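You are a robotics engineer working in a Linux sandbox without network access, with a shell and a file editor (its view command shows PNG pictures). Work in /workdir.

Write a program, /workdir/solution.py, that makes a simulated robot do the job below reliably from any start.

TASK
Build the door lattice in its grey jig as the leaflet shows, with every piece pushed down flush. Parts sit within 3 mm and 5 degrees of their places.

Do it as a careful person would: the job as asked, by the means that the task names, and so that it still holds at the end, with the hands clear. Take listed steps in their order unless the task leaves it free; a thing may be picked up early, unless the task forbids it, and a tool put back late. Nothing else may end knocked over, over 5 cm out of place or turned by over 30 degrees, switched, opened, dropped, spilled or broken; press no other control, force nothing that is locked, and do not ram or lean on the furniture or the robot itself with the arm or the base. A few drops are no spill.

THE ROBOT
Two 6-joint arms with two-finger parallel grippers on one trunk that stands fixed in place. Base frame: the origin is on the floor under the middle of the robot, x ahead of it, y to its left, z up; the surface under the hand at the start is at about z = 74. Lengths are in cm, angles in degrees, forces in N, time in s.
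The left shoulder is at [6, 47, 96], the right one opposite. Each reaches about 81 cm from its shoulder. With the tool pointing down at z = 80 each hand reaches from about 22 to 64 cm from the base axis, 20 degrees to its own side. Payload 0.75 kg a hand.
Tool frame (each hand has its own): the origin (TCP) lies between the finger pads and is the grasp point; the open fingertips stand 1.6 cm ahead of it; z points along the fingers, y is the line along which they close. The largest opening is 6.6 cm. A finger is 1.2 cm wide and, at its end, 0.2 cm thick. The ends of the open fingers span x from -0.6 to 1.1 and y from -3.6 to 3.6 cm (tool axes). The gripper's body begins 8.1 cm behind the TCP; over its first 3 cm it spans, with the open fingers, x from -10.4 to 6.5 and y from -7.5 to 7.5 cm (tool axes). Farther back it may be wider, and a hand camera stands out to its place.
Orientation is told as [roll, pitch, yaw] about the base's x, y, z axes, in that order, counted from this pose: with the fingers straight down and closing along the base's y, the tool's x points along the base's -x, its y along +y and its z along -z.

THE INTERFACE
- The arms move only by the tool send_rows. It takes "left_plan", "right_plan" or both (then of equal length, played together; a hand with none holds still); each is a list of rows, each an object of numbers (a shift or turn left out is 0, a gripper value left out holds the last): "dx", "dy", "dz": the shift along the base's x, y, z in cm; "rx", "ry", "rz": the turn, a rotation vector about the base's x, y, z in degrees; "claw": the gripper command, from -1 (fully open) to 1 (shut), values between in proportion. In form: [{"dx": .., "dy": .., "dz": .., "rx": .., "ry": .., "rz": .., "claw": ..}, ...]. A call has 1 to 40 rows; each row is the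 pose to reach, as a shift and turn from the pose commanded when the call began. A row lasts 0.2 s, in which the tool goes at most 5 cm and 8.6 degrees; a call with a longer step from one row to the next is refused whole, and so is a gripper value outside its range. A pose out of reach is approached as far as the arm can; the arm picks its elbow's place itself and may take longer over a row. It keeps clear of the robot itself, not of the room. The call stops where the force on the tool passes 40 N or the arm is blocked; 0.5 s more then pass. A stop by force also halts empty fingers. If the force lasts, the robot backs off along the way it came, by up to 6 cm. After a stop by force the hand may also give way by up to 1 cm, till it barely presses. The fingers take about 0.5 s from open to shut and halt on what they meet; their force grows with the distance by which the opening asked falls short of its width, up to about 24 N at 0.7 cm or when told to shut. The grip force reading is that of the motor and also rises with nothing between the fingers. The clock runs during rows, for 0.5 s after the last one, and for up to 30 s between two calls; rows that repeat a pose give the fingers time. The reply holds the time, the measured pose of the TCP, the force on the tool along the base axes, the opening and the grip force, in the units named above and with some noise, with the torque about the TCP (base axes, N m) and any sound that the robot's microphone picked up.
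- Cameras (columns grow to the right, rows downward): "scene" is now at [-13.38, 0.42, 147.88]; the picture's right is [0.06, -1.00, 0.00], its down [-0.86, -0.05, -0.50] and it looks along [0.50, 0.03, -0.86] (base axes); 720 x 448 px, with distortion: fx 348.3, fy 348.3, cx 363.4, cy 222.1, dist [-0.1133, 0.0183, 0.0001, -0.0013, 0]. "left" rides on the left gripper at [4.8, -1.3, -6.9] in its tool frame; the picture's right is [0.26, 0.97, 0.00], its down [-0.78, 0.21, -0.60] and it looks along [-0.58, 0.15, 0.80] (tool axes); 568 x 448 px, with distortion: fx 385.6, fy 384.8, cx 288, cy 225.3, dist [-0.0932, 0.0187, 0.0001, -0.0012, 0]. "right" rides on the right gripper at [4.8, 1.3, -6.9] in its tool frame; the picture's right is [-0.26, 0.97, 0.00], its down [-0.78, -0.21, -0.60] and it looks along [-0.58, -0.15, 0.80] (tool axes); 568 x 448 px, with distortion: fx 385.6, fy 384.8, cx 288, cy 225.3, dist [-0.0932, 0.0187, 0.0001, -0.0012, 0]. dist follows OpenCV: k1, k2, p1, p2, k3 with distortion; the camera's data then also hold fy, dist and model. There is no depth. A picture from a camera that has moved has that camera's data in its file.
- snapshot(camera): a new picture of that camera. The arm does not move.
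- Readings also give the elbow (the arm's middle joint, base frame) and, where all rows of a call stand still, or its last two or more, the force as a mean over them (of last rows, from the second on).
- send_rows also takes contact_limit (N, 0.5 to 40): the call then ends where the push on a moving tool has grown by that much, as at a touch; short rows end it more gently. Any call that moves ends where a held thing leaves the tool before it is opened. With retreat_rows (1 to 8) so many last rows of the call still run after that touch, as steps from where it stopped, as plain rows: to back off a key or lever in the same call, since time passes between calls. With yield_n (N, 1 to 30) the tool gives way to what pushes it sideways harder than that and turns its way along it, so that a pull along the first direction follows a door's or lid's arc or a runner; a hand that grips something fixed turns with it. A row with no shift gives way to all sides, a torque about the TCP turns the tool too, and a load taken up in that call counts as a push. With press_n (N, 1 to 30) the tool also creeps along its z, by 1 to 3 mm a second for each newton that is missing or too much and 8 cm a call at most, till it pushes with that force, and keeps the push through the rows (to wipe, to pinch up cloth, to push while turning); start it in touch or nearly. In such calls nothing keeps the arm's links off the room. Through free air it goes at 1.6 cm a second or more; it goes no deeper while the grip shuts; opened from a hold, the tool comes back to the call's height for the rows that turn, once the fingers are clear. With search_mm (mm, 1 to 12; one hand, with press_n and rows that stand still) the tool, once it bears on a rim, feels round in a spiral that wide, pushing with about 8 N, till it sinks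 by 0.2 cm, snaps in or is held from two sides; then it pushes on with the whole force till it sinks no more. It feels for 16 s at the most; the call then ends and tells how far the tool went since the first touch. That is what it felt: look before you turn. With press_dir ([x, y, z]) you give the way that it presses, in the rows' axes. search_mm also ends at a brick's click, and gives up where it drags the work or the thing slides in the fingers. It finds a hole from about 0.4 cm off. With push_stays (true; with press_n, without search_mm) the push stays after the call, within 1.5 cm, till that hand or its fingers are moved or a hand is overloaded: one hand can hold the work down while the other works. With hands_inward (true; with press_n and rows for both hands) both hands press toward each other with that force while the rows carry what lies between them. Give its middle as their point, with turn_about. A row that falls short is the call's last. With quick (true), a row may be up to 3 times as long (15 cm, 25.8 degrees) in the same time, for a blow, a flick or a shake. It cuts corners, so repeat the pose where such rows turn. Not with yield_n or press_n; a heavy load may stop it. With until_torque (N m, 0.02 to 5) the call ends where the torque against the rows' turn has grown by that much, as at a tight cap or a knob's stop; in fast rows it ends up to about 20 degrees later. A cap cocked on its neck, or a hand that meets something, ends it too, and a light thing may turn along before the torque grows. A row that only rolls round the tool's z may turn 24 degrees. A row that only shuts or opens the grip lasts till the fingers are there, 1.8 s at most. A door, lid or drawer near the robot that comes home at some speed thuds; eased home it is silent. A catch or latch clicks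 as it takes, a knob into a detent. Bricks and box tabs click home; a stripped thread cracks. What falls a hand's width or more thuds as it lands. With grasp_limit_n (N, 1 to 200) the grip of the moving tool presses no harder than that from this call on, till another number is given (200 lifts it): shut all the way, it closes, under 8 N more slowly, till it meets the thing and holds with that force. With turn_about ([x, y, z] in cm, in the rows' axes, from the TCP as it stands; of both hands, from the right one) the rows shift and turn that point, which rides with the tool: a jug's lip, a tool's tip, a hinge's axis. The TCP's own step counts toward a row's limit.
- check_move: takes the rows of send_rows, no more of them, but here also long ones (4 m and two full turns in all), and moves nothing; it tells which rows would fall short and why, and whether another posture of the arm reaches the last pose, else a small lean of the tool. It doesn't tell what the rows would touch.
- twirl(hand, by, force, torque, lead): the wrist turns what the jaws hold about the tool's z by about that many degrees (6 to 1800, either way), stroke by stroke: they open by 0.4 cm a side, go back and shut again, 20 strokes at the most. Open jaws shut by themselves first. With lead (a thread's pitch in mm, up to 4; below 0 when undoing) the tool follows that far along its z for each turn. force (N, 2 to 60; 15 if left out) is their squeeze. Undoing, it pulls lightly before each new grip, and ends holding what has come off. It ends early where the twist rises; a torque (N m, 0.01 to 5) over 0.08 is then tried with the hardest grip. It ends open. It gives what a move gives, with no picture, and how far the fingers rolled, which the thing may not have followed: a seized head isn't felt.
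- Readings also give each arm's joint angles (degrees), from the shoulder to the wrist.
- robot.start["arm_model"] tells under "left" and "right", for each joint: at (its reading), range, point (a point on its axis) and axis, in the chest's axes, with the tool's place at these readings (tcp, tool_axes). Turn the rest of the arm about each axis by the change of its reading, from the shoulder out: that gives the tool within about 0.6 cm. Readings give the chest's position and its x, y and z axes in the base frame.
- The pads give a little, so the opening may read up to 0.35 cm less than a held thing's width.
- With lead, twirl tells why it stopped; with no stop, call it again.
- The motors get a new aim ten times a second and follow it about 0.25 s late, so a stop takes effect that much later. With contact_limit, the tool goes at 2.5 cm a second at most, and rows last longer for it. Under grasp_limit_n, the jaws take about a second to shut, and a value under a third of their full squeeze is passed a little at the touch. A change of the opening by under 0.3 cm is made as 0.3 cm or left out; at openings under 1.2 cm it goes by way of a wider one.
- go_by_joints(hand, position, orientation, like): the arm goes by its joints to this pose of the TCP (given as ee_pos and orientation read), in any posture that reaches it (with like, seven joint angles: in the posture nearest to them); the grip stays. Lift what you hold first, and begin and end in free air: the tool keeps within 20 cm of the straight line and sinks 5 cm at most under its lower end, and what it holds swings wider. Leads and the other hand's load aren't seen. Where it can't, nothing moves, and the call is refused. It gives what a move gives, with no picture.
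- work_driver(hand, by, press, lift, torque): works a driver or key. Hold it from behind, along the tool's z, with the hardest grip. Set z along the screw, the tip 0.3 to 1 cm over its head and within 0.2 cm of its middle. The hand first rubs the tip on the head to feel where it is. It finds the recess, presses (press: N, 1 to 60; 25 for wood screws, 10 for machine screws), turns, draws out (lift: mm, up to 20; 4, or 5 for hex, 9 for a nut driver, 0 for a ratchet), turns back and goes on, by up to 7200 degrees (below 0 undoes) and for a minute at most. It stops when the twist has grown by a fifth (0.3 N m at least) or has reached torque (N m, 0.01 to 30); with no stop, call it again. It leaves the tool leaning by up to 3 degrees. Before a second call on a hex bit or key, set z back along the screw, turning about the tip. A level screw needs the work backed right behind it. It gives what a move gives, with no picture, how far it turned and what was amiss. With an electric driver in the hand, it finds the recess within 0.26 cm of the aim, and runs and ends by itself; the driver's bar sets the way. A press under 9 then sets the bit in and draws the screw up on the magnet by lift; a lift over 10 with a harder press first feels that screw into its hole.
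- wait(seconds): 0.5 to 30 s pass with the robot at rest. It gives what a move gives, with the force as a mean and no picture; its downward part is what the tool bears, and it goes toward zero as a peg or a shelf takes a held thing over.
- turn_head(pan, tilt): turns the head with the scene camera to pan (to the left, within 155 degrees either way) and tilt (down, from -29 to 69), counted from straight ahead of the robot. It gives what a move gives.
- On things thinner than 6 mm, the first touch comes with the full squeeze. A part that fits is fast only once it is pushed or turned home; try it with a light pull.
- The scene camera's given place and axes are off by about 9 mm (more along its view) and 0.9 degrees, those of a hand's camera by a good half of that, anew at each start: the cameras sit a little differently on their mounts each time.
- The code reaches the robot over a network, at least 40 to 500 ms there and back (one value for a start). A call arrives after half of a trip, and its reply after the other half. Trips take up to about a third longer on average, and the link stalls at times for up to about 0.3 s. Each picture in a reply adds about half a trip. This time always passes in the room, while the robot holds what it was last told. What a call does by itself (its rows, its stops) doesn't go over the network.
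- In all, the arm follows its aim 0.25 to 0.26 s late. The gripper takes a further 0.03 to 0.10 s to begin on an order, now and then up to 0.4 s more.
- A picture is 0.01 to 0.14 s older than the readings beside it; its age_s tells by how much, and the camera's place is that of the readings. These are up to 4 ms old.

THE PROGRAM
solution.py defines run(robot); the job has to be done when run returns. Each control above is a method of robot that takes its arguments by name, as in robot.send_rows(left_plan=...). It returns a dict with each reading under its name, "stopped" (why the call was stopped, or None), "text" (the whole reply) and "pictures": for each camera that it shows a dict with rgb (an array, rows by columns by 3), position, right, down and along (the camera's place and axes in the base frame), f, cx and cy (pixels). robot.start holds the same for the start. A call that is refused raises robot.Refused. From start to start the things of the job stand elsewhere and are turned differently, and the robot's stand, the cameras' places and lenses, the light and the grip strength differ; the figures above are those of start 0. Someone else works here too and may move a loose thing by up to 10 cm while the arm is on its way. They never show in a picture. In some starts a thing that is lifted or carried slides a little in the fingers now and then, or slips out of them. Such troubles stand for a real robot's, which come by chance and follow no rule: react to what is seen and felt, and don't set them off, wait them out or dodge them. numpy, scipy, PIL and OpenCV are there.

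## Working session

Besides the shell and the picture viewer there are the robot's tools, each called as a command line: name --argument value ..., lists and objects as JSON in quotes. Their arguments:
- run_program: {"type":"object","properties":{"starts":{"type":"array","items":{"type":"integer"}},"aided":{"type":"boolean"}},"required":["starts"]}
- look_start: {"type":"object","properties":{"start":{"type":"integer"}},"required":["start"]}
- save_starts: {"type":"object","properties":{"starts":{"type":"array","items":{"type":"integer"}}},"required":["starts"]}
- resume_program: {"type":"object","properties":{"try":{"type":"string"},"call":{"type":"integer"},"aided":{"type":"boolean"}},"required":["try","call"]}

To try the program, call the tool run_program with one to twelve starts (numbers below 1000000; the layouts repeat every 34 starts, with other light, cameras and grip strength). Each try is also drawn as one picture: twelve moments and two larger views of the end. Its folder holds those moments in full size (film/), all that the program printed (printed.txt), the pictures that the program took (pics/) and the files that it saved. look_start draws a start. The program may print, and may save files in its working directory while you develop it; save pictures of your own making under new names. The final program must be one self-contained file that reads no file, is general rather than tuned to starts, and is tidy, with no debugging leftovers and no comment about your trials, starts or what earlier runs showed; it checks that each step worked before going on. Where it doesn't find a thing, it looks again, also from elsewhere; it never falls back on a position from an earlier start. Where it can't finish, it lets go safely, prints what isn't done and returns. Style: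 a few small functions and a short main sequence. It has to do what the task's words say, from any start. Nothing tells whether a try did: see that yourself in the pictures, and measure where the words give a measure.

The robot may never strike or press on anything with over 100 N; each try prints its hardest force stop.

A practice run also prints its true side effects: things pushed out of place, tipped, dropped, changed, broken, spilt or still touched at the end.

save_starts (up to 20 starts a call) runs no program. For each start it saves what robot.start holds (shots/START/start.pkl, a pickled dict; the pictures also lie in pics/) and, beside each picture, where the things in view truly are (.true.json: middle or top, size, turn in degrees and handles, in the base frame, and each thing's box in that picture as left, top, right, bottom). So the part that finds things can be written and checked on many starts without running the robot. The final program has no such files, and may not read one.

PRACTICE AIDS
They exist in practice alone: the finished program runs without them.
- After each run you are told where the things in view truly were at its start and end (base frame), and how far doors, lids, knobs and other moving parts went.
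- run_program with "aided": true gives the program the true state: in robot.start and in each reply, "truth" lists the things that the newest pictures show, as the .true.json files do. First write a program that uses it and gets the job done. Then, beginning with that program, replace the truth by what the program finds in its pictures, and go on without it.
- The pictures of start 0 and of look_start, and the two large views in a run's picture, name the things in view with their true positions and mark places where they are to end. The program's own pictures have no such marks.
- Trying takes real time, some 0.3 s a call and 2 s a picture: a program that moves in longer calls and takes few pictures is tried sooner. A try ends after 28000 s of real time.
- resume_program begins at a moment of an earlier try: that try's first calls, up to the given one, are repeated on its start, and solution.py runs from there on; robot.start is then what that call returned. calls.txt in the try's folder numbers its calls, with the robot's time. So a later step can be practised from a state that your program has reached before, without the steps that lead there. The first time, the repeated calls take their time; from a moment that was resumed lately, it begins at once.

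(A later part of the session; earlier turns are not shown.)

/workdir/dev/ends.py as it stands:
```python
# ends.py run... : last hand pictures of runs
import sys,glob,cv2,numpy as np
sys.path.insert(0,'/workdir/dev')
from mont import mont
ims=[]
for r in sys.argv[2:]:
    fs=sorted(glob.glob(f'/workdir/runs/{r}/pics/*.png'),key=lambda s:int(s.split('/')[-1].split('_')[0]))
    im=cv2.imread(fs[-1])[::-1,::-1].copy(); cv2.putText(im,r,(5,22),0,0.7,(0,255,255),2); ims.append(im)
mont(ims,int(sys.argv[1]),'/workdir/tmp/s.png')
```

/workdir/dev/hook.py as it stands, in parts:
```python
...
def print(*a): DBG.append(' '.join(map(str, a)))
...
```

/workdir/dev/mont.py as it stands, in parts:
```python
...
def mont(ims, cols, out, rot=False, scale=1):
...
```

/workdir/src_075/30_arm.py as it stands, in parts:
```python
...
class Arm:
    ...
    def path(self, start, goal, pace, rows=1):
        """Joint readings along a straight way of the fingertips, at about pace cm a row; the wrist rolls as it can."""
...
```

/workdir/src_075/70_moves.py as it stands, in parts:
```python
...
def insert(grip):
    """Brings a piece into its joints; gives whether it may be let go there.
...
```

run_program --starts '[1000,1001,1002,1003,1004,1005,1006,1007,1008,1009,1010,1011]'

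```text
start 1000: the program ran to its end; ended at 2238 s after 1280 calls; force stops 0; side effects: none; picture: runs/075_start1000/film.png
truly, at the start (base frame, cm): 
truly, at the end (base frame, cm): frame bar middle [66.5, -3.0, 76.0], turned -90.0 degrees; lattice strip middle [59.6, -3.0, 76.0], turned -90.0 degrees; lattice strip middle [53.0, -3.0, 76.0], turned -90.0 degrees; frame bar middle [46.1, -3.0, 76.0], turned -90.0 degrees; frame bar middle [56.3, 7.2, 76.1], turned 0.0 degrees; lattice strip middle [56.3, 0.3, 76.0], turned 0.0 degrees; lattice strip middle [56.3, -6.3, 76.0], turned 180.0 degrees; frame bar middle [56.3, -13.2, 76.1], turned -180.0 degrees; diagonal brace middle [62.9, 3.5, 76.0], turned 45.0 degrees; diagonal brace middle [62.9, 3.6, 76.0], turned 135.0 degrees; diagonal brace middle [62.9, -9.6, 76.0], turned -45.0 degrees; diagonal brace middle [62.9, -9.6, 76.0], turned 45.0 degrees; diagonal brace middle [49.7, 3.5, 76.0], turned 135.0 degrees; diagonal brace middle [49.7, 3.6, 76.1], turned 45.0 degrees; diagonal brace middle [49.7, -9.6, 76.0], turned 45.0 degrees; diagonal brace middle [49.7, -9.6, 76.0], turned -45.0 degrees
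All pieces sit flush in the jig.

start 1001: the program ran to its end; ended at 2816 s after 1446 calls; force stops 0; side effects: none; picture: runs/075_start1001/film.png
truly, at the start (base frame, cm): 
truly, at the end (base frame, cm): frame bar middle [66.5, -3.0, 76.1], turned -90.0 degrees; lattice strip middle [59.6, -3.0, 76.0], turned -90.0 degrees; lattice strip middle [53.0, -3.0, 76.0], turned -90.0 degrees; frame bar middle [46.1, -3.0, 76.0], turned -90.0 degrees; frame bar middle [56.3, 7.2, 76.0], turned 0.0 degrees; lattice strip middle [56.3, 0.3, 76.0], turned 0.0 degrees; lattice strip middle [56.3, -6.3, 76.0], turned -180.0 degrees; frame bar middle [56.3, -13.2, 76.1], turned -180.0 degrees; diagonal brace middle [62.9, 3.6, 76.0], turned 45.0 degrees; diagonal brace middle [62.9, 3.6, 76.0], turned 135.0 degrees; diagonal brace middle [62.9, -9.6, 76.1], turned -45.0 degrees; diagonal brace middle [62.9, -9.6, 76.1], turned 45.0 degrees; diagonal brace middle [49.7, 3.6, 76.0], turned 135.0 degrees; diagonal brace middle [49.7, 3.6, 76.1], turned 45.0 degrees; diagonal brace middle [49.7, -9.6, 76.0], turned 45.0 degrees; diagonal brace middle [49.7, -9.6, 76.0], turned -45.0 degrees
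All pieces sit flush in the jig.

start 1002: the program ran to its end; ended at 2665 s after 1358 calls; force stops 1, the hardest at 40 N; side effects: none; picture: runs/075_start1002/film.png
truly, at the start (base frame, cm): 
truly, at the end (base frame, cm): frame bar middle [66.5, -3.0, 76.0], turned -90.0 degrees; lattice strip middle [59.6, -3.0, 76.0], turned -90.0 degrees; lattice strip middle [53.0, -3.0, 76.0], turned -90.0 degrees; frame bar middle [46.1, -3.0, 76.0], turned -90.0 degrees; frame bar middle [56.3, 7.2, 76.0], turned 0.0 degrees; lattice strip middle [56.3, 0.3, 76.0], turned 0.0 degrees; lattice strip middle [56.3, -6.3, 76.1], turned -180.0 degrees; frame bar middle [56.3, -13.2, 76.0], turned -180.0 degrees; diagonal brace middle [62.9, 3.6, 76.0], turned 45.0 degrees; diagonal brace middle [62.9, 3.6, 76.0], turned 135.0 degrees; diagonal brace middle [62.9, -9.6, 76.0], turned -45.0 degrees; diagonal brace middle [62.9, -9.6, 76.0], turned 45.0 degrees; diagonal brace middle [49.7, 3.6, 76.0], turned 134.0 degrees; diagonal brace middle [49.7, 3.6, 76.1], turned 45.0 degrees; diagonal brace middle [49.7, -9.6, 76.0], turned 45.0 degrees; diagonal brace middle [49.7, -9.7, 76.0], turned -45.0 degrees
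All pieces sit flush in the jig.

start 1003: the program ran to its end; ended at 3184 s after 1584 calls; force stops 0; side effects: none; picture: runs/075_start1003/film.png
truly, at the start (base frame, cm): 
truly, at the end (base frame, cm): frame bar middle [66.5, -3.0, 76.0], turned -90.0 degrees; lattice strip middle [59.6, -3.0, 76.0], turned -90.0 degrees; lattice strip middle [53.0, -3.0, 76.0], turned -90.0 degrees; frame bar middle [46.1, -3.0, 76.0], turned -90.0 degrees; frame bar middle [56.3, 7.2, 76.0], turned 0.0 degrees; lattice strip middle [56.3, 0.3, 76.0], turned 0.0 degrees; lattice strip middle [56.3, -6.3, 76.0], turned -180.0 degrees; frame bar middle [56.3, -13.2, 76.0], turned -180.0 degrees; diagonal brace middle [62.9, 3.6, 76.0], turned 45.0 degrees; diagonal brace middle [62.9, 3.6, 76.0], turned 135.0 degrees; diagonal brace middle [62.9, -9.6, 76.0], turned -45.0 degrees; diagonal brace middle [62.9, -9.6, 76.0], turned 45.0 degrees; diagonal brace middle [49.7, 3.6, 76.0], turned 135.0 degrees; diagonal brace middle [49.7, 3.6, 76.0], turned 45.0 degrees; diagonal brace middle [49.7, -9.6, 76.0], turned 45.0 degrees; diagonal brace middle [49.7, -9.6, 76.0], turned -45.0 degrees
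All pieces sit flush in the jig.

start 1004: the program ran to its end; ended at 2158 s after 1264 calls; force stops 0; side effects: none; picture: runs/075_start1004/film.png
truly, at the start (base frame, cm): 
truly, at the end (base frame, cm): frame bar middle [66.5, -3.0, 76.0], turned -90.0 degrees; lattice strip middle [59.6, -3.0, 76.0], turned -90.0 degrees; lattice strip middle [53.0, -3.0, 76.0], turned -90.0 degrees; frame bar middle [46.1, -2.9, 76.0], turned -90.0 degrees; frame bar middle [56.3, 7.2, 76.0], turned 0.0 degrees; lattice strip middle [56.3, 0.3, 76.0], turned 0.0 degrees; lattice strip middle [56.3, -6.3, 76.1], turned -180.0 degrees; frame bar middle [56.3, -13.2, 76.1], turned 180.0 degrees; diagonal brace middle [62.8, 3.6, 76.0], turned 45.0 degrees; diagonal brace middle [62.9, 3.6, 76.0], turned 135.0 degrees; diagonal brace middle [62.8, -9.6, 76.0], turned -45.0 degrees; diagonal brace middle [62.8, -9.6, 76.1], turned 45.0 degrees; diagonal brace middle [49.7, 3.6, 76.0], turned 135.0 degrees; diagonal brace middle [49.7, 3.7, 76.0], turned 45.0 degrees; diagonal brace middle [49.7, -9.6, 76.0], turned 45.0 degrees; diagonal brace middle [49.7, -9.6, 76.0], turned -45.0 degrees
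All pieces sit flush in the jig.

start 1005: the program ran to its end; ended at 2540 s after 1292 calls; force stops 1, the hardest at 40 N; side effects: none; picture: runs/075_start1005/film.png
truly, at the start (base frame, cm): 
truly, at the end (base frame, cm): frame bar middle [66.5, -3.0, 76.0], turned -90.0 degrees; lattice strip middle [59.6, -3.0, 76.0], turned -90.0 degrees; lattice strip middle [53.0, -3.0, 76.0], turned -90.0 degrees; frame bar middle [46.1, -3.0, 76.0], turned -90.0 degrees; frame bar middle [56.3, 7.2, 76.1], turned 0.0 degrees; lattice strip middle [56.3, 0.3, 76.0], turned 0.0 degrees; lattice strip middle [56.3, -6.3, 76.1], turned 180.0 degrees; frame bar middle [56.3, -13.2, 76.0], turned -180.0 degrees; diagonal brace middle [62.8, 3.6, 76.0], turned 45.0 degrees; diagonal brace middle [62.9, 3.6, 76.0], turned 135.0 degrees; diagonal brace middle [62.8, -9.6, 76.0], turned -45.0 degrees; diagonal brace middle [62.8, -9.6, 76.0], turned 45.0 degrees; diagonal brace middle [49.7, 3.6, 76.0], turned 135.0 degrees; diagonal brace middle [49.7, 3.6, 76.1], turned 45.0 degrees; diagonal brace middle [49.7, -9.6, 76.0], turned 44.0 degrees; diagonal brace middle [49.7, -9.6, 76.0], turned -45.0 degrees
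strip 6: the right arm was stopped
All pieces sit flush in the jig.

start 1006: the program ran to its end; ended at 2495 s after 1317 calls; force stops 0; side effects: none; picture: runs/075_start1006/film.png
truly, at the start (base frame, cm): 
truly, at the end (base frame, cm): frame bar middle [66.5, -2.9, 76.0], turned -90.0 degrees; lattice strip middle [59.6, -3.0, 76.0], turned -90.0 degrees; lattice strip middle [53.0, -3.0, 76.0], turned -90.0 degrees; frame bar middle [46.1, -3.0, 76.0], turned -90.0 degrees; frame bar middle [56.3, 7.3, 76.0], turned 0.0 degrees; lattice strip middle [56.3, 0.3, 76.0], turned 0.0 degrees; lattice strip middle [56.3, -6.2, 76.1], turned -180.0 degrees; frame bar middle [56.3, -13.2, 76.1], turned -180.0 degrees; diagonal brace middle [62.9, 3.7, 76.0], turned 45.0 degrees; diagonal brace middle [62.9, 3.6, 76.0], turned 135.0 degrees; diagonal brace middle [62.9, -9.5, 76.0], turned -45.0 degrees; diagonal brace middle [62.9, -9.5, 76.1], turned 45.0 degrees; diagonal brace middle [49.8, 3.6, 76.0], turned 135.0 degrees; diagonal brace middle [49.8, 3.6, 76.0], turned 46.0 degrees; diagonal brace middle [49.8, -9.5, 76.0], turned 45.0 degrees; diagonal brace middle [49.7, -9.6, 76.0], turned -45.0 degrees
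All pieces sit flush in the jig.

start 1007: the program ran to its end; ended at 2593 s after 1357 calls; force stops 0; side effects: none; picture: runs/075_start1007/film.png
truly, at the start (base frame, cm): 
truly, at the end (base frame, cm): frame bar middle [66.5, -3.0, 76.0], turned -90.0 degrees; lattice strip middle [59.6, -3.0, 76.0], turned -90.0 degrees; lattice strip middle [53.0, -3.0, 76.0], turned -90.0 degrees; frame bar middle [46.1, -3.0, 76.0], turned -90.0 degrees; frame bar middle [56.3, 7.2, 76.0], turned 0.0 degrees; lattice strip middle [56.3, 0.3, 76.0], turned 0.0 degrees; lattice strip middle [56.3, -6.3, 76.0], turned -180.0 degrees; frame bar middle [56.3, -13.2, 76.0], turned 180.0 degrees; diagonal brace middle [62.9, 3.6, 76.0], turned 46.0 degrees; diagonal brace middle [62.9, 3.6, 76.0], turned 135.0 degrees; diagonal brace middle [62.9, -9.6, 76.0], turned -45.0 degrees; diagonal brace middle [62.9, -9.6, 76.1], turned 45.0 degrees; diagonal brace middle [49.7, 3.6, 76.0], turned 135.0 degrees; diagonal brace middle [49.7, 3.6, 76.0], turned 45.0 degrees; diagonal brace middle [49.7, -9.6, 76.0], turned 45.0 degrees; diagonal brace middle [49.7, -9.6, 76.0], turned -45.0 degrees
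All pieces sit flush in the jig.

start 1008: the program ran to its end; ended at 2205 s after 1289 calls; force stops 0; side effects: none; picture: runs/075_start1008/film.png
truly, at the start (base frame, cm): 
truly, at the end (base frame, cm): frame bar middle [66.5, -3.0, 76.0], turned -90.0 degrees; lattice strip middle [59.6, -3.0, 76.0], turned -90.0 degrees; lattice strip middle [53.0, -3.0, 76.0], turned -90.0 degrees; frame bar middle [46.1, -3.0, 76.0], turned -90.0 degrees; frame bar middle [56.3, 7.2, 76.1], turned 0.0 degrees; lattice strip middle [56.3, 0.3, 76.0], turned 0.0 degrees; lattice strip middle [56.3, -6.3, 76.1], turned 180.0 degrees; frame bar middle [56.3, -13.2, 76.1], turned 180.0 degrees; diagonal brace middle [62.9, 3.6, 76.0], turned 45.0 degrees; diagonal brace middle [62.9, 3.6, 76.0], turned 135.0 degrees; diagonal brace middle [62.9, -9.6, 76.0], turned -45.0 degrees; diagonal brace middle [62.9, -9.6, 76.0], turned 45.0 degrees; diagonal brace middle [49.7, 3.6, 76.0], turned 135.0 degrees; diagonal brace middle [49.8, 3.6, 76.0], turned 45.0 degrees; diagonal brace middle [49.8, -9.6, 76.0], turned 45.0 degrees; diagonal brace middle [49.7, -9.6, 76.0], turned -45.0 degrees
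All pieces sit flush in the jig.

start 1009: the program ran to its end; ended at 2614 s after 1313 calls; force stops 0; side effects: none; picture: runs/075_start1009/film.png
truly, at the start (base frame, cm): 
truly, at the end (base frame, cm): frame bar middle [66.5, -3.0, 76.0], turned -90.0 degrees; lattice strip middle [59.6, -3.0, 76.0], turned -90.0 degrees; lattice strip middle [53.0, -3.0, 76.0], turned -90.0 degrees; frame bar middle [46.1, -3.0, 76.0], turned -90.0 degrees; frame bar middle [56.3, 7.3, 76.1], turned 0.0 degrees; lattice strip middle [56.3, 0.3, 76.1], turned 0.0 degrees; lattice strip middle [56.3, -6.3, 76.1], turned -180.0 degrees; frame bar middle [56.3, -13.2, 76.0], turned -180.0 degrees; diagonal brace middle [62.9, 3.7, 76.0], turned 45.0 degrees; diagonal brace middle [62.9, 3.7, 76.0], turned 135.0 degrees; diagonal brace middle [62.8, -9.6, 76.0], turned -45.0 degrees; diagonal brace middle [62.8, -9.6, 76.0], turned 45.0 degrees; diagonal brace middle [49.7, 3.6, 76.0], turned 135.0 degrees; diagonal brace middle [49.7, 3.7, 76.0], turned 45.0 degrees; diagonal brace middle [49.7, -9.6, 76.0], turned 45.0 degrees; diagonal brace middle [49.7, -9.6, 76.0], turned -45.0 degrees
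All pieces sit flush in the jig.

start 1010: the program ran to its end; ended at 2771 s after 1468 calls; force stops 0; side effects: none; picture: runs/075_start1010/film.png
truly, at the start (base frame, cm): 
truly, at the end (base frame, cm): frame bar middle [66.5, -3.0, 76.0], turned -90.0 degrees; lattice strip middle [59.6, -3.0, 76.0], turned -90.0 degrees; lattice strip middle [53.0, -3.0, 76.0], turned -90.0 degrees; frame bar middle [46.1, -3.0, 76.0], turned -90.0 degrees; frame bar middle [56.3, 7.2, 76.0], turned 0.0 degrees; lattice strip middle [56.3, 0.3, 76.0], turned 0.0 degrees; lattice strip middle [56.3, -6.3, 76.0], turned 180.0 degrees; frame bar middle [56.3, -13.2, 76.0], turned 180.0 degrees; diagonal brace middle [62.9, 3.6, 76.0], turned 45.0 degrees; diagonal brace middle [62.9, 3.6, 76.0], turned 134.0 degrees; diagonal brace middle [62.9, -9.6, 76.0], turned -45.0 degrees; diagonal brace middle [62.9, -9.6, 76.1], turned 45.0 degrees; diagonal brace middle [49.7, 3.6, 76.0], turned 135.0 degrees; diagonal brace middle [49.7, 3.6, 76.0], turned 45.0 degrees; diagonal brace middle [49.7, -9.6, 76.0], turned 45.0 degrees; diagonal brace middle [49.7, -9.6, 76.0], turned -46.0 degrees
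All pieces sit flush in the jig.

start 1011: the program ran to its end; ended at 2424 s after 1297 calls; force stops 0; side effects: none; picture: runs/075_start1011/film.png
truly, at the start (base frame, cm): 
truly, at the end (base frame, cm): frame bar middle [66.5, -3.0, 76.0], turned -90.0 degrees; lattice strip middle [59.6, -3.0, 76.0], turned -90.0 degrees; lattice strip middle [53.0, -3.0, 76.0], turned -90.0 degrees; frame bar middle [46.1, -3.0, 76.0], turned -90.0 degrees; frame bar middle [56.3, 7.2, 76.1], turned 0.0 degrees; lattice strip middle [56.3, 0.3, 76.1], turned 0.0 degrees; lattice strip middle [56.3, -6.3, 76.1], turned 180.0 degrees; frame bar middle [56.3, -13.2, 76.1], turned 180.0 degrees; diagonal brace middle [62.9, 3.6, 76.0], turned 45.0 degrees; diagonal brace middle [62.9, 3.6, 76.0], turned 134.0 degrees; diagonal brace middle [62.9, -9.6, 76.0], turned -45.0 degrees; diagonal brace middle [62.9, -9.6, 76.0], turned 45.0 degrees; diagonal brace middle [49.7, 3.6, 76.0], turned 135.0 degrees; diagonal brace middle [49.7, 3.6, 76.0], turned 45.0 degrees; diagonal brace middle [49.7, -9.6, 76.0], turned 45.0 degrees; diagonal brace middle [49.7, -9.6, 76.0], turned -45.0 degrees
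ring 1: no hand reaches ring 1
ring 1: no hand reaches ring 1
ring 1: no hand reaches ring 1
ring 1: no hand reaches ring 1
ring 1: no hand reaches ring 1
ring 1: no hand reaches ring 1
ring 1: no hand reaches ring 1
ring 1: no hand reaches ring 1
ring 1: no hand reaches ring 1
Stopped: ring 1 does not go in.
Not flush in the jig: ring 1, ring 2, ring 3, ring 4.
```

```bash
cd /workdir; python3 dev/ends.py 4 $(cd runs; ls -d 075_*); cp tmp/s.png tmp/ends75.png; awk 'NR>=1090{printf "%s:%.1f%s ",$1,$2-p,($4=="snapshot"?"S":"")} {p=$2}' runs/075_start1011/calls.txt; echo; python3 - <<'E'
S=[l.split()[0] for l in open('/workdir/runs/075_start1011/calls.txt') if 'snapshot' in l]
print(*[f'{i+3}:{s}' for i,s in enumerate(S) if 1090<int(s)])
E
```

```text
1090:1.0 1091:3.7 1092:1.1 1093:1.1 1094:0.2S 1095:1.3 1096:0.2S 1097:2.9 1098:2.1 1099:4.3 1100:2.1 1101:1.1 1102:0.2S 1103:1.3 1104:0.2S 1105:3.8 1106:2.8 1107:3.0 1108:1.7 1109:1.5 1110:1.5 1111:1.5 1112:1.5 1113:2.1 1114:2.9 1115:2.9 1116:1.1 1117:0.2S 1118:1.3 1119:0.2S 1120:3.1 1121:1.9 1122:1.1 1123:0.1S 1124:1.3 1125:0.2S 1126:1.6 1127:0.1S 1128:1.3 1129:0.1S 1130:1.9 1131:1.3 1132:1.0 1133:0.2S 1134:1.3 1135:0.2S 1136:4.7 1137:1.6 1138:1.1 1139:0.1S 1140:4.9 1141:2.1 1142:2.3 1143:1.9 1144:1.5 1145:5.5 1146:2.7 1147:1.1 1148:0.2S 1149:1.3 1150:0.2S 1151:3.7 1152:1.6 1153:1.9 1154:1.9 1155:2.5 1156:5.5 1157:5.5 1158:0.9 1159:1.0 1160:1.1 1161:0.2S 1162:1.3 1163:0.2S 1164:3.8 1165:2.1 1166:2.3 1167:1.3 1168:1.1 1169:0.2S 1170:1.3 1171:0.2S 1172:2.1 1173:0.2S 1174:1.3 1175:0.2S 1176:2.2 1177:0.1S 1178:1.4 1179:0.2S 1180:2.2 1181:0.2S 1182:1.4 1183:0.2S 1184:2.1 1185:0.2S 1186:1.3 1187:0.2S 1188:2.2 1189:0.2S 1190:1.3 1191:0.2S 1192:9.5 1193:2.9 1194:1.7 1195:1.5 1196:2.2 1197:1.7 1198:1.8 1199:1.7 1200:3.5 1201:2.1 1202:2.1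 1203:2.7 1204:1.1 1205:0.2S 1206:1.3 1207:0.2S 1208:1.6 1209:0.2S 1210:1.3 1211:0.2S 1212:9.2 1213:3.1 1214:1.3 1215:2.7 1216:2.9 1217:2.9 1218:1.0 1219:0.2S 1220:1.4 1221:0.2S 1222:9.2 1223:2.9 1224:1.3 1225:2.9 1226:2.9 1227:2.9 1228:1.0 1229:0.5S 1230:1.3 1231:0.2S 1232:9.0 1233:2.9 1234:1.3 1235:3.0 1236:2.9 1237:3.0 1238:1.1 1239:0.2S 1240:1.4 1241:0.1S 1242:9.4 1243:2.8 1244:1.3 1245:3.0 1246:2.9 1247:2.9 1248:1.1 1249:0.1S 1250:1.4 1251:0.2S 1252:9.6 1253:2.9 1254:1.3 1255:3.0 1256:2.9 1257:2.9 1258:1.1 1259:0.1S 1260:1.4 1261:0.2S 1262:10.0 1263:2.9 1264:1.3 1265:2.9 1266:2.9 1267:2.9 1268:1.1 1269:0.2S 1270:1.4 1271:0.1S 1272:10.0 1273:2.8 1274:1.3 1275:2.9 1276:2.9 1277:2.9 1278:1.1 1279:0.2S 1280:1.3 1281:0.2S 1282:9.8 1283:3.1 1284:1.3 1285:2.9 1286:3.0 1287:2.9 1288:1.1 1289:0.1S 1290:1.4 1291:0.2S 1292:10.0 1293:2.8 1294:1.3 1295:2.9 1296:1.3 1297:1.3 
181:1094 182:1096 183:1102 184:1104 185:1117 186:1119 187:1123 188:1125 189:1127 190:1129 191:1133 192:1135 193:1139 194:1148 195:1150 196:1161 197:1163 198:1169 199:1171 200:1173 201:1175 202:1177 203:1179 204:1181 205:1183 206:1185 207:1187 208:1189 209:1191 210:1205 211:1207 212:1209 213:1211 214:1219 215:1221 216:1229 217:1231 218:1239 219:1241 220:1249 221:1251 222:1259 223:1261 224:1269 225:1271 226:1279 227:1281 228:1289 229:1291
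```

View /workdir/tmp/ends75.png

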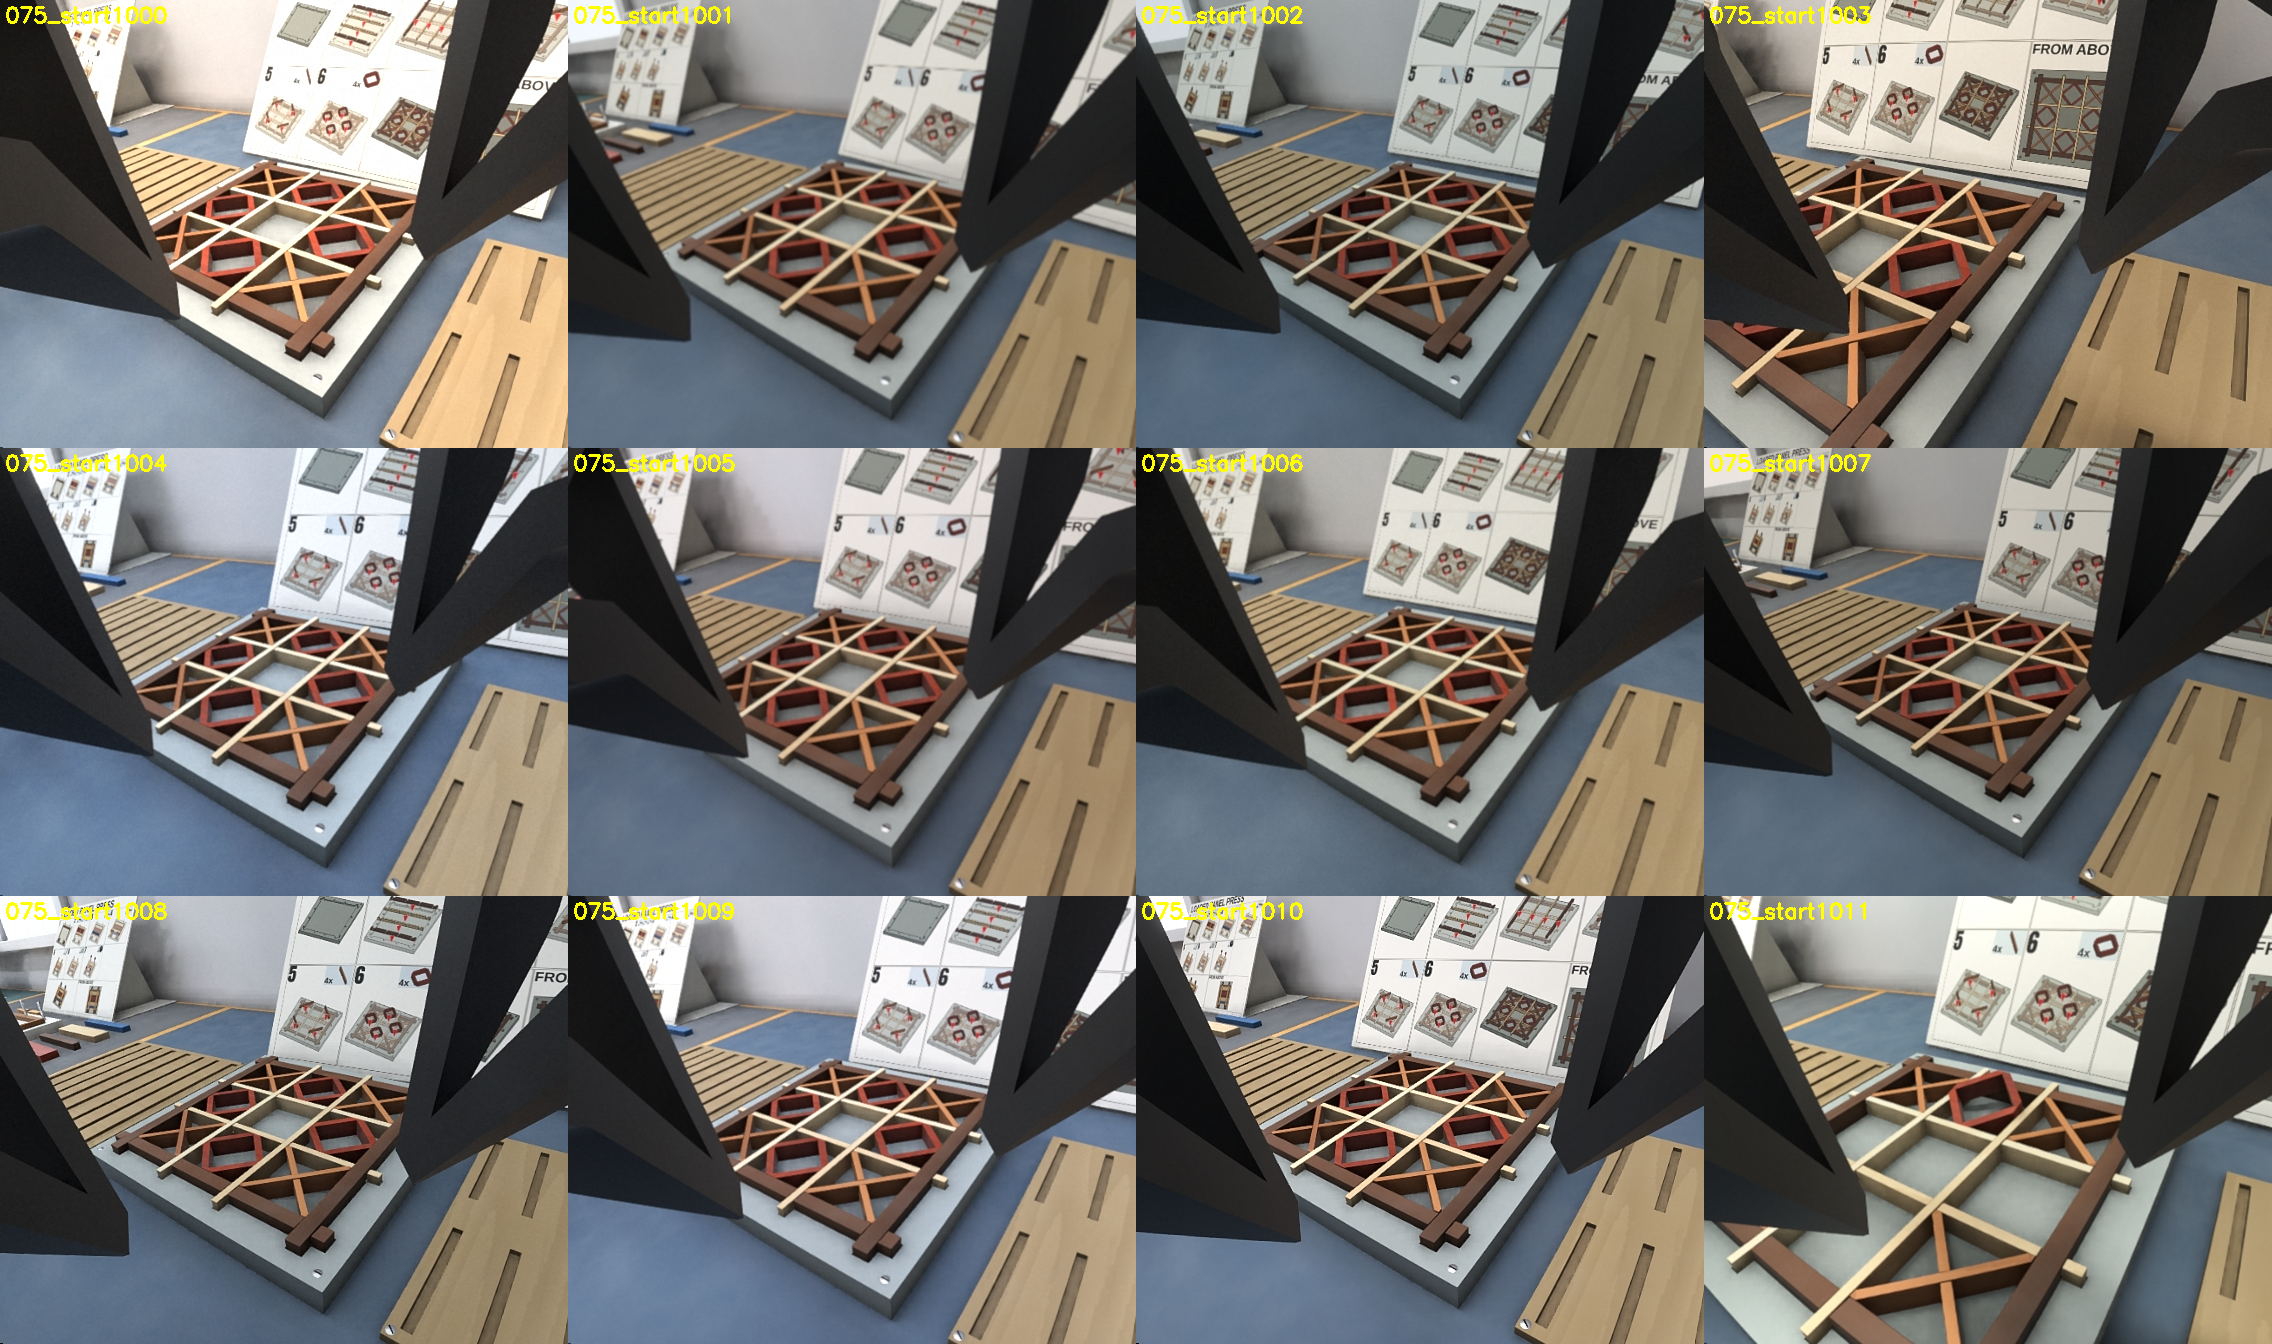

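```bash
cd /workdir; python3 - <<'E'
import sys,glob,cv2
sys.path.insert(0,'/workdir/dev')
from mont import mont
fs=sorted(glob.glob('/workdir/runs/075_start1011/pics/*.png'),key=lambda s:int(s.split('/')[-1].split('_')[0]))
ims=[]
for i in (194,195,196,197,198,199,210,211):
    im=cv2.imread(fs[i])[::-1,::-1]; im=cv2.resize(im[110:334,142:426],None,fx=2,fy=2,interpolation=cv2.INTER_CUBIC); cv2.putText(im,f'{i} '+fs[i].split('/')[-1],(5,22),0,0.7,(0,255,255),2); ims.append(im)
mont(ims,4,'/workdir/tmp/s.png')
E
awk 'NR>=23&&NR<=70{printf "%.1f%s ",$2-p,($4=="snapshot"?"S":($4=="send_rows"?"":"J"))} {p=$2}' runs/075_start1011/calls.txt; echo;  awk 'NR>=23&&NR<=70{printf "%.1f%s ",$2-p,($4=="snapshot"?"S":($4=="send_rows"?"":"J"))} {p=$2}' runs/075_start1002/calls.txt; echo; grep -c go_by runs/075_*/calls.txt; grep go_by runs/075_start1002/calls.txt
```

```text
0.2S 5.1 0.9 0.9 1.1 0.9 0.9 0.8 0.9 0.9 4.3 0.9J 3.9 1.3 0.2S 1.5 0.2S 2.2 0.2S 2.5 0.2S 3.0 0.2S 4.6 0.1S 4.0 0.2S 3.1 0.2S 2.4 0.2S 5.5 0.9 0.9 0.9 1.0 0.9 0.8 0.9 0.9 4.7 1.0J 2.4 1.1 0.1S 3.3 1.7 1.9 
0.3S 5.4 1.0 1.1 1.1 1.1 1.1 1.1 1.0 1.0 4.5 1.1J 3.8 1.4 0.3S 1.8 0.3S 2.5 0.3S 2.8 0.4S 3.1 0.4S 4.7 0.4S 4.2 0.3S 3.3 0.4S 2.8 0.4S 5.9 1.1 1.1 1.1 1.0 1.0 1.6 1.2 1.1J 4.7 1.0J 2.7 1.3 0.3S 3.4 2.0 2.3 
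runs/075_start1000/calls.txt:4
runs/075_start1001/calls.txt:4
runs/075_start1002/calls.txt:5
runs/075_start1003/calls.txt:5
runs/075_start1004/calls.txt:4
runs/075_start1005/calls.txt:5
runs/075_start1006/calls.txt:4
runs/075_start1007/calls.txt:5
runs/075_start1008/calls.txt:4
runs/075_start1009/calls.txt:4
runs/075_start1010/calls.txt:4
runs/075_start1011/calls.txt:4
1 1.6 s go_by_joints
2 3.3 s go_by_joints
34 59.6 s go_by_joints
62 108.3 s go_by_joints
64 114.0 s go_by_joints
```

View /workdir/tmp/s.png

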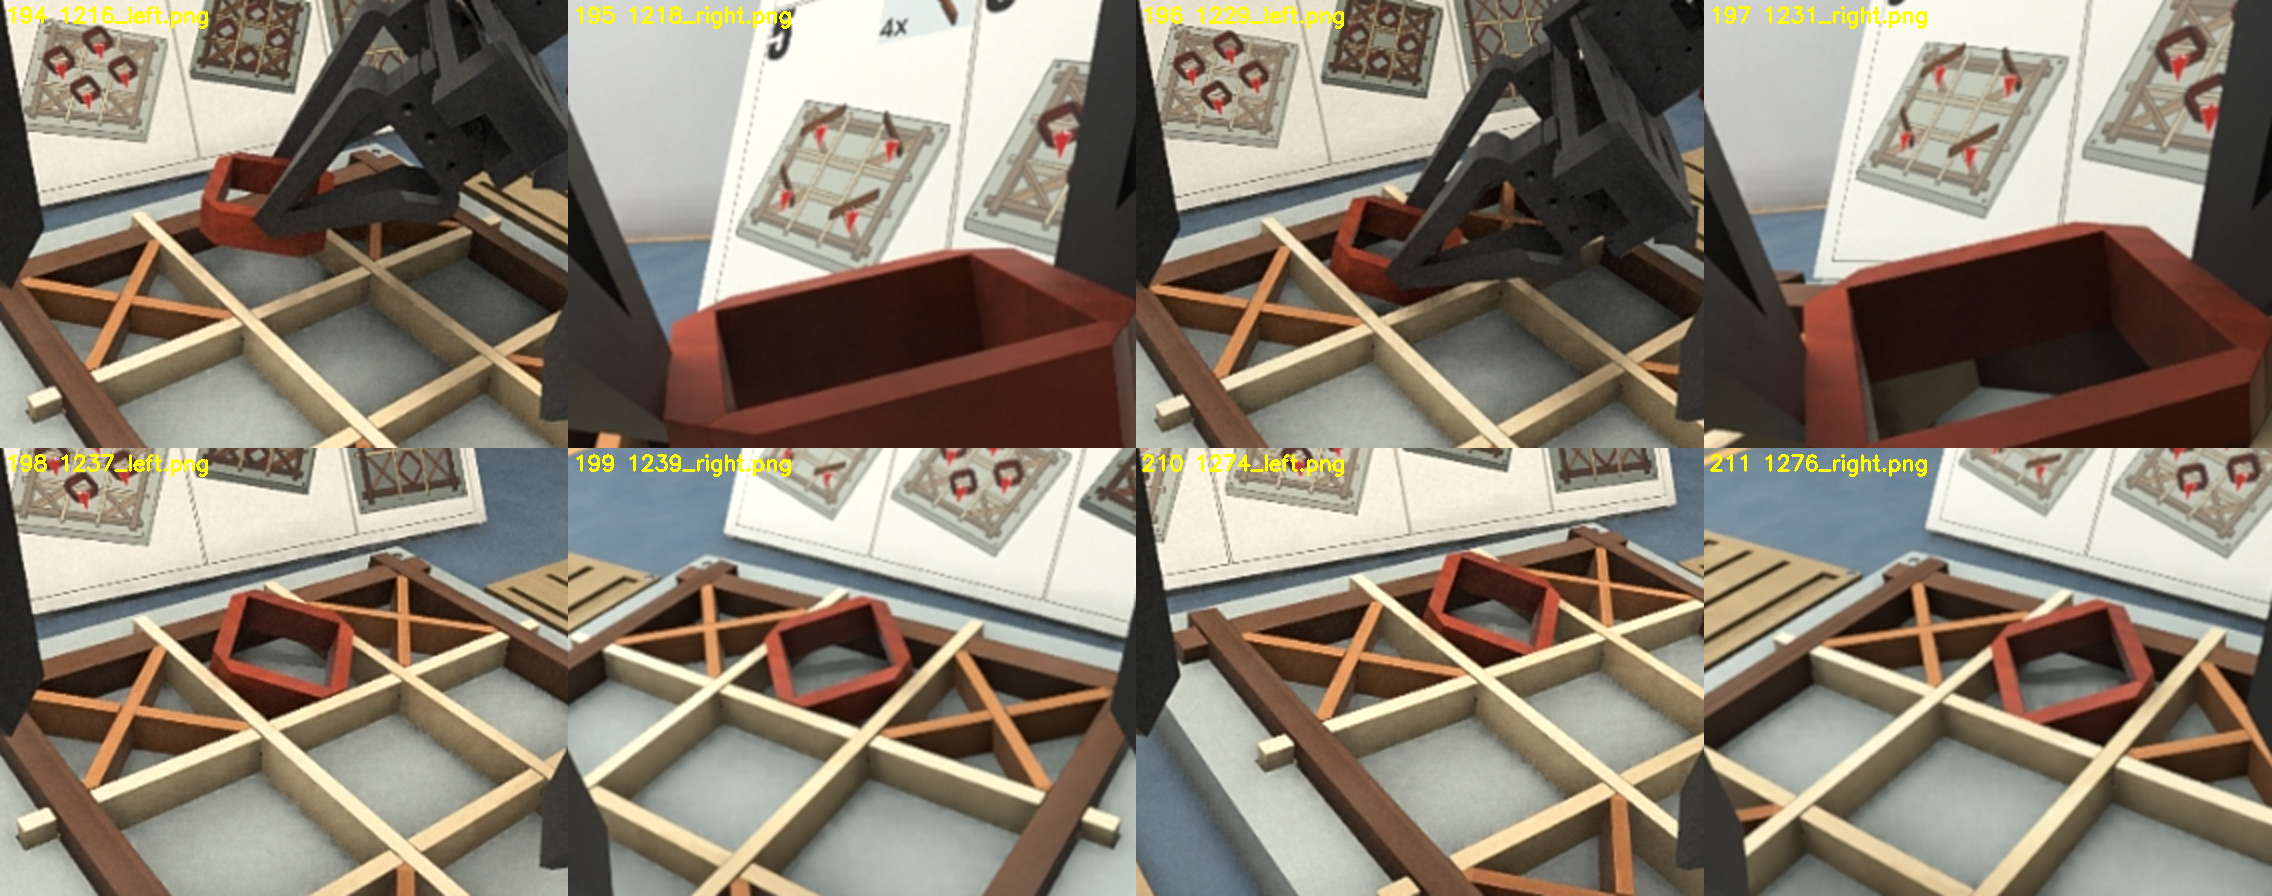

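```bash
cd /workdir && cmp solution.py tmp/solution_075.py && echo same && wc -l solution.py && ls
```

```text
same
1785 solution.py
__pycache__
dev
pics
runs
shots
solution.py
src
src_032
src_037
src_040
src_044
src_051
src_052
src_060
src_061
src_062
src_063
src_066
src_068
src_075
start0
tmp
```

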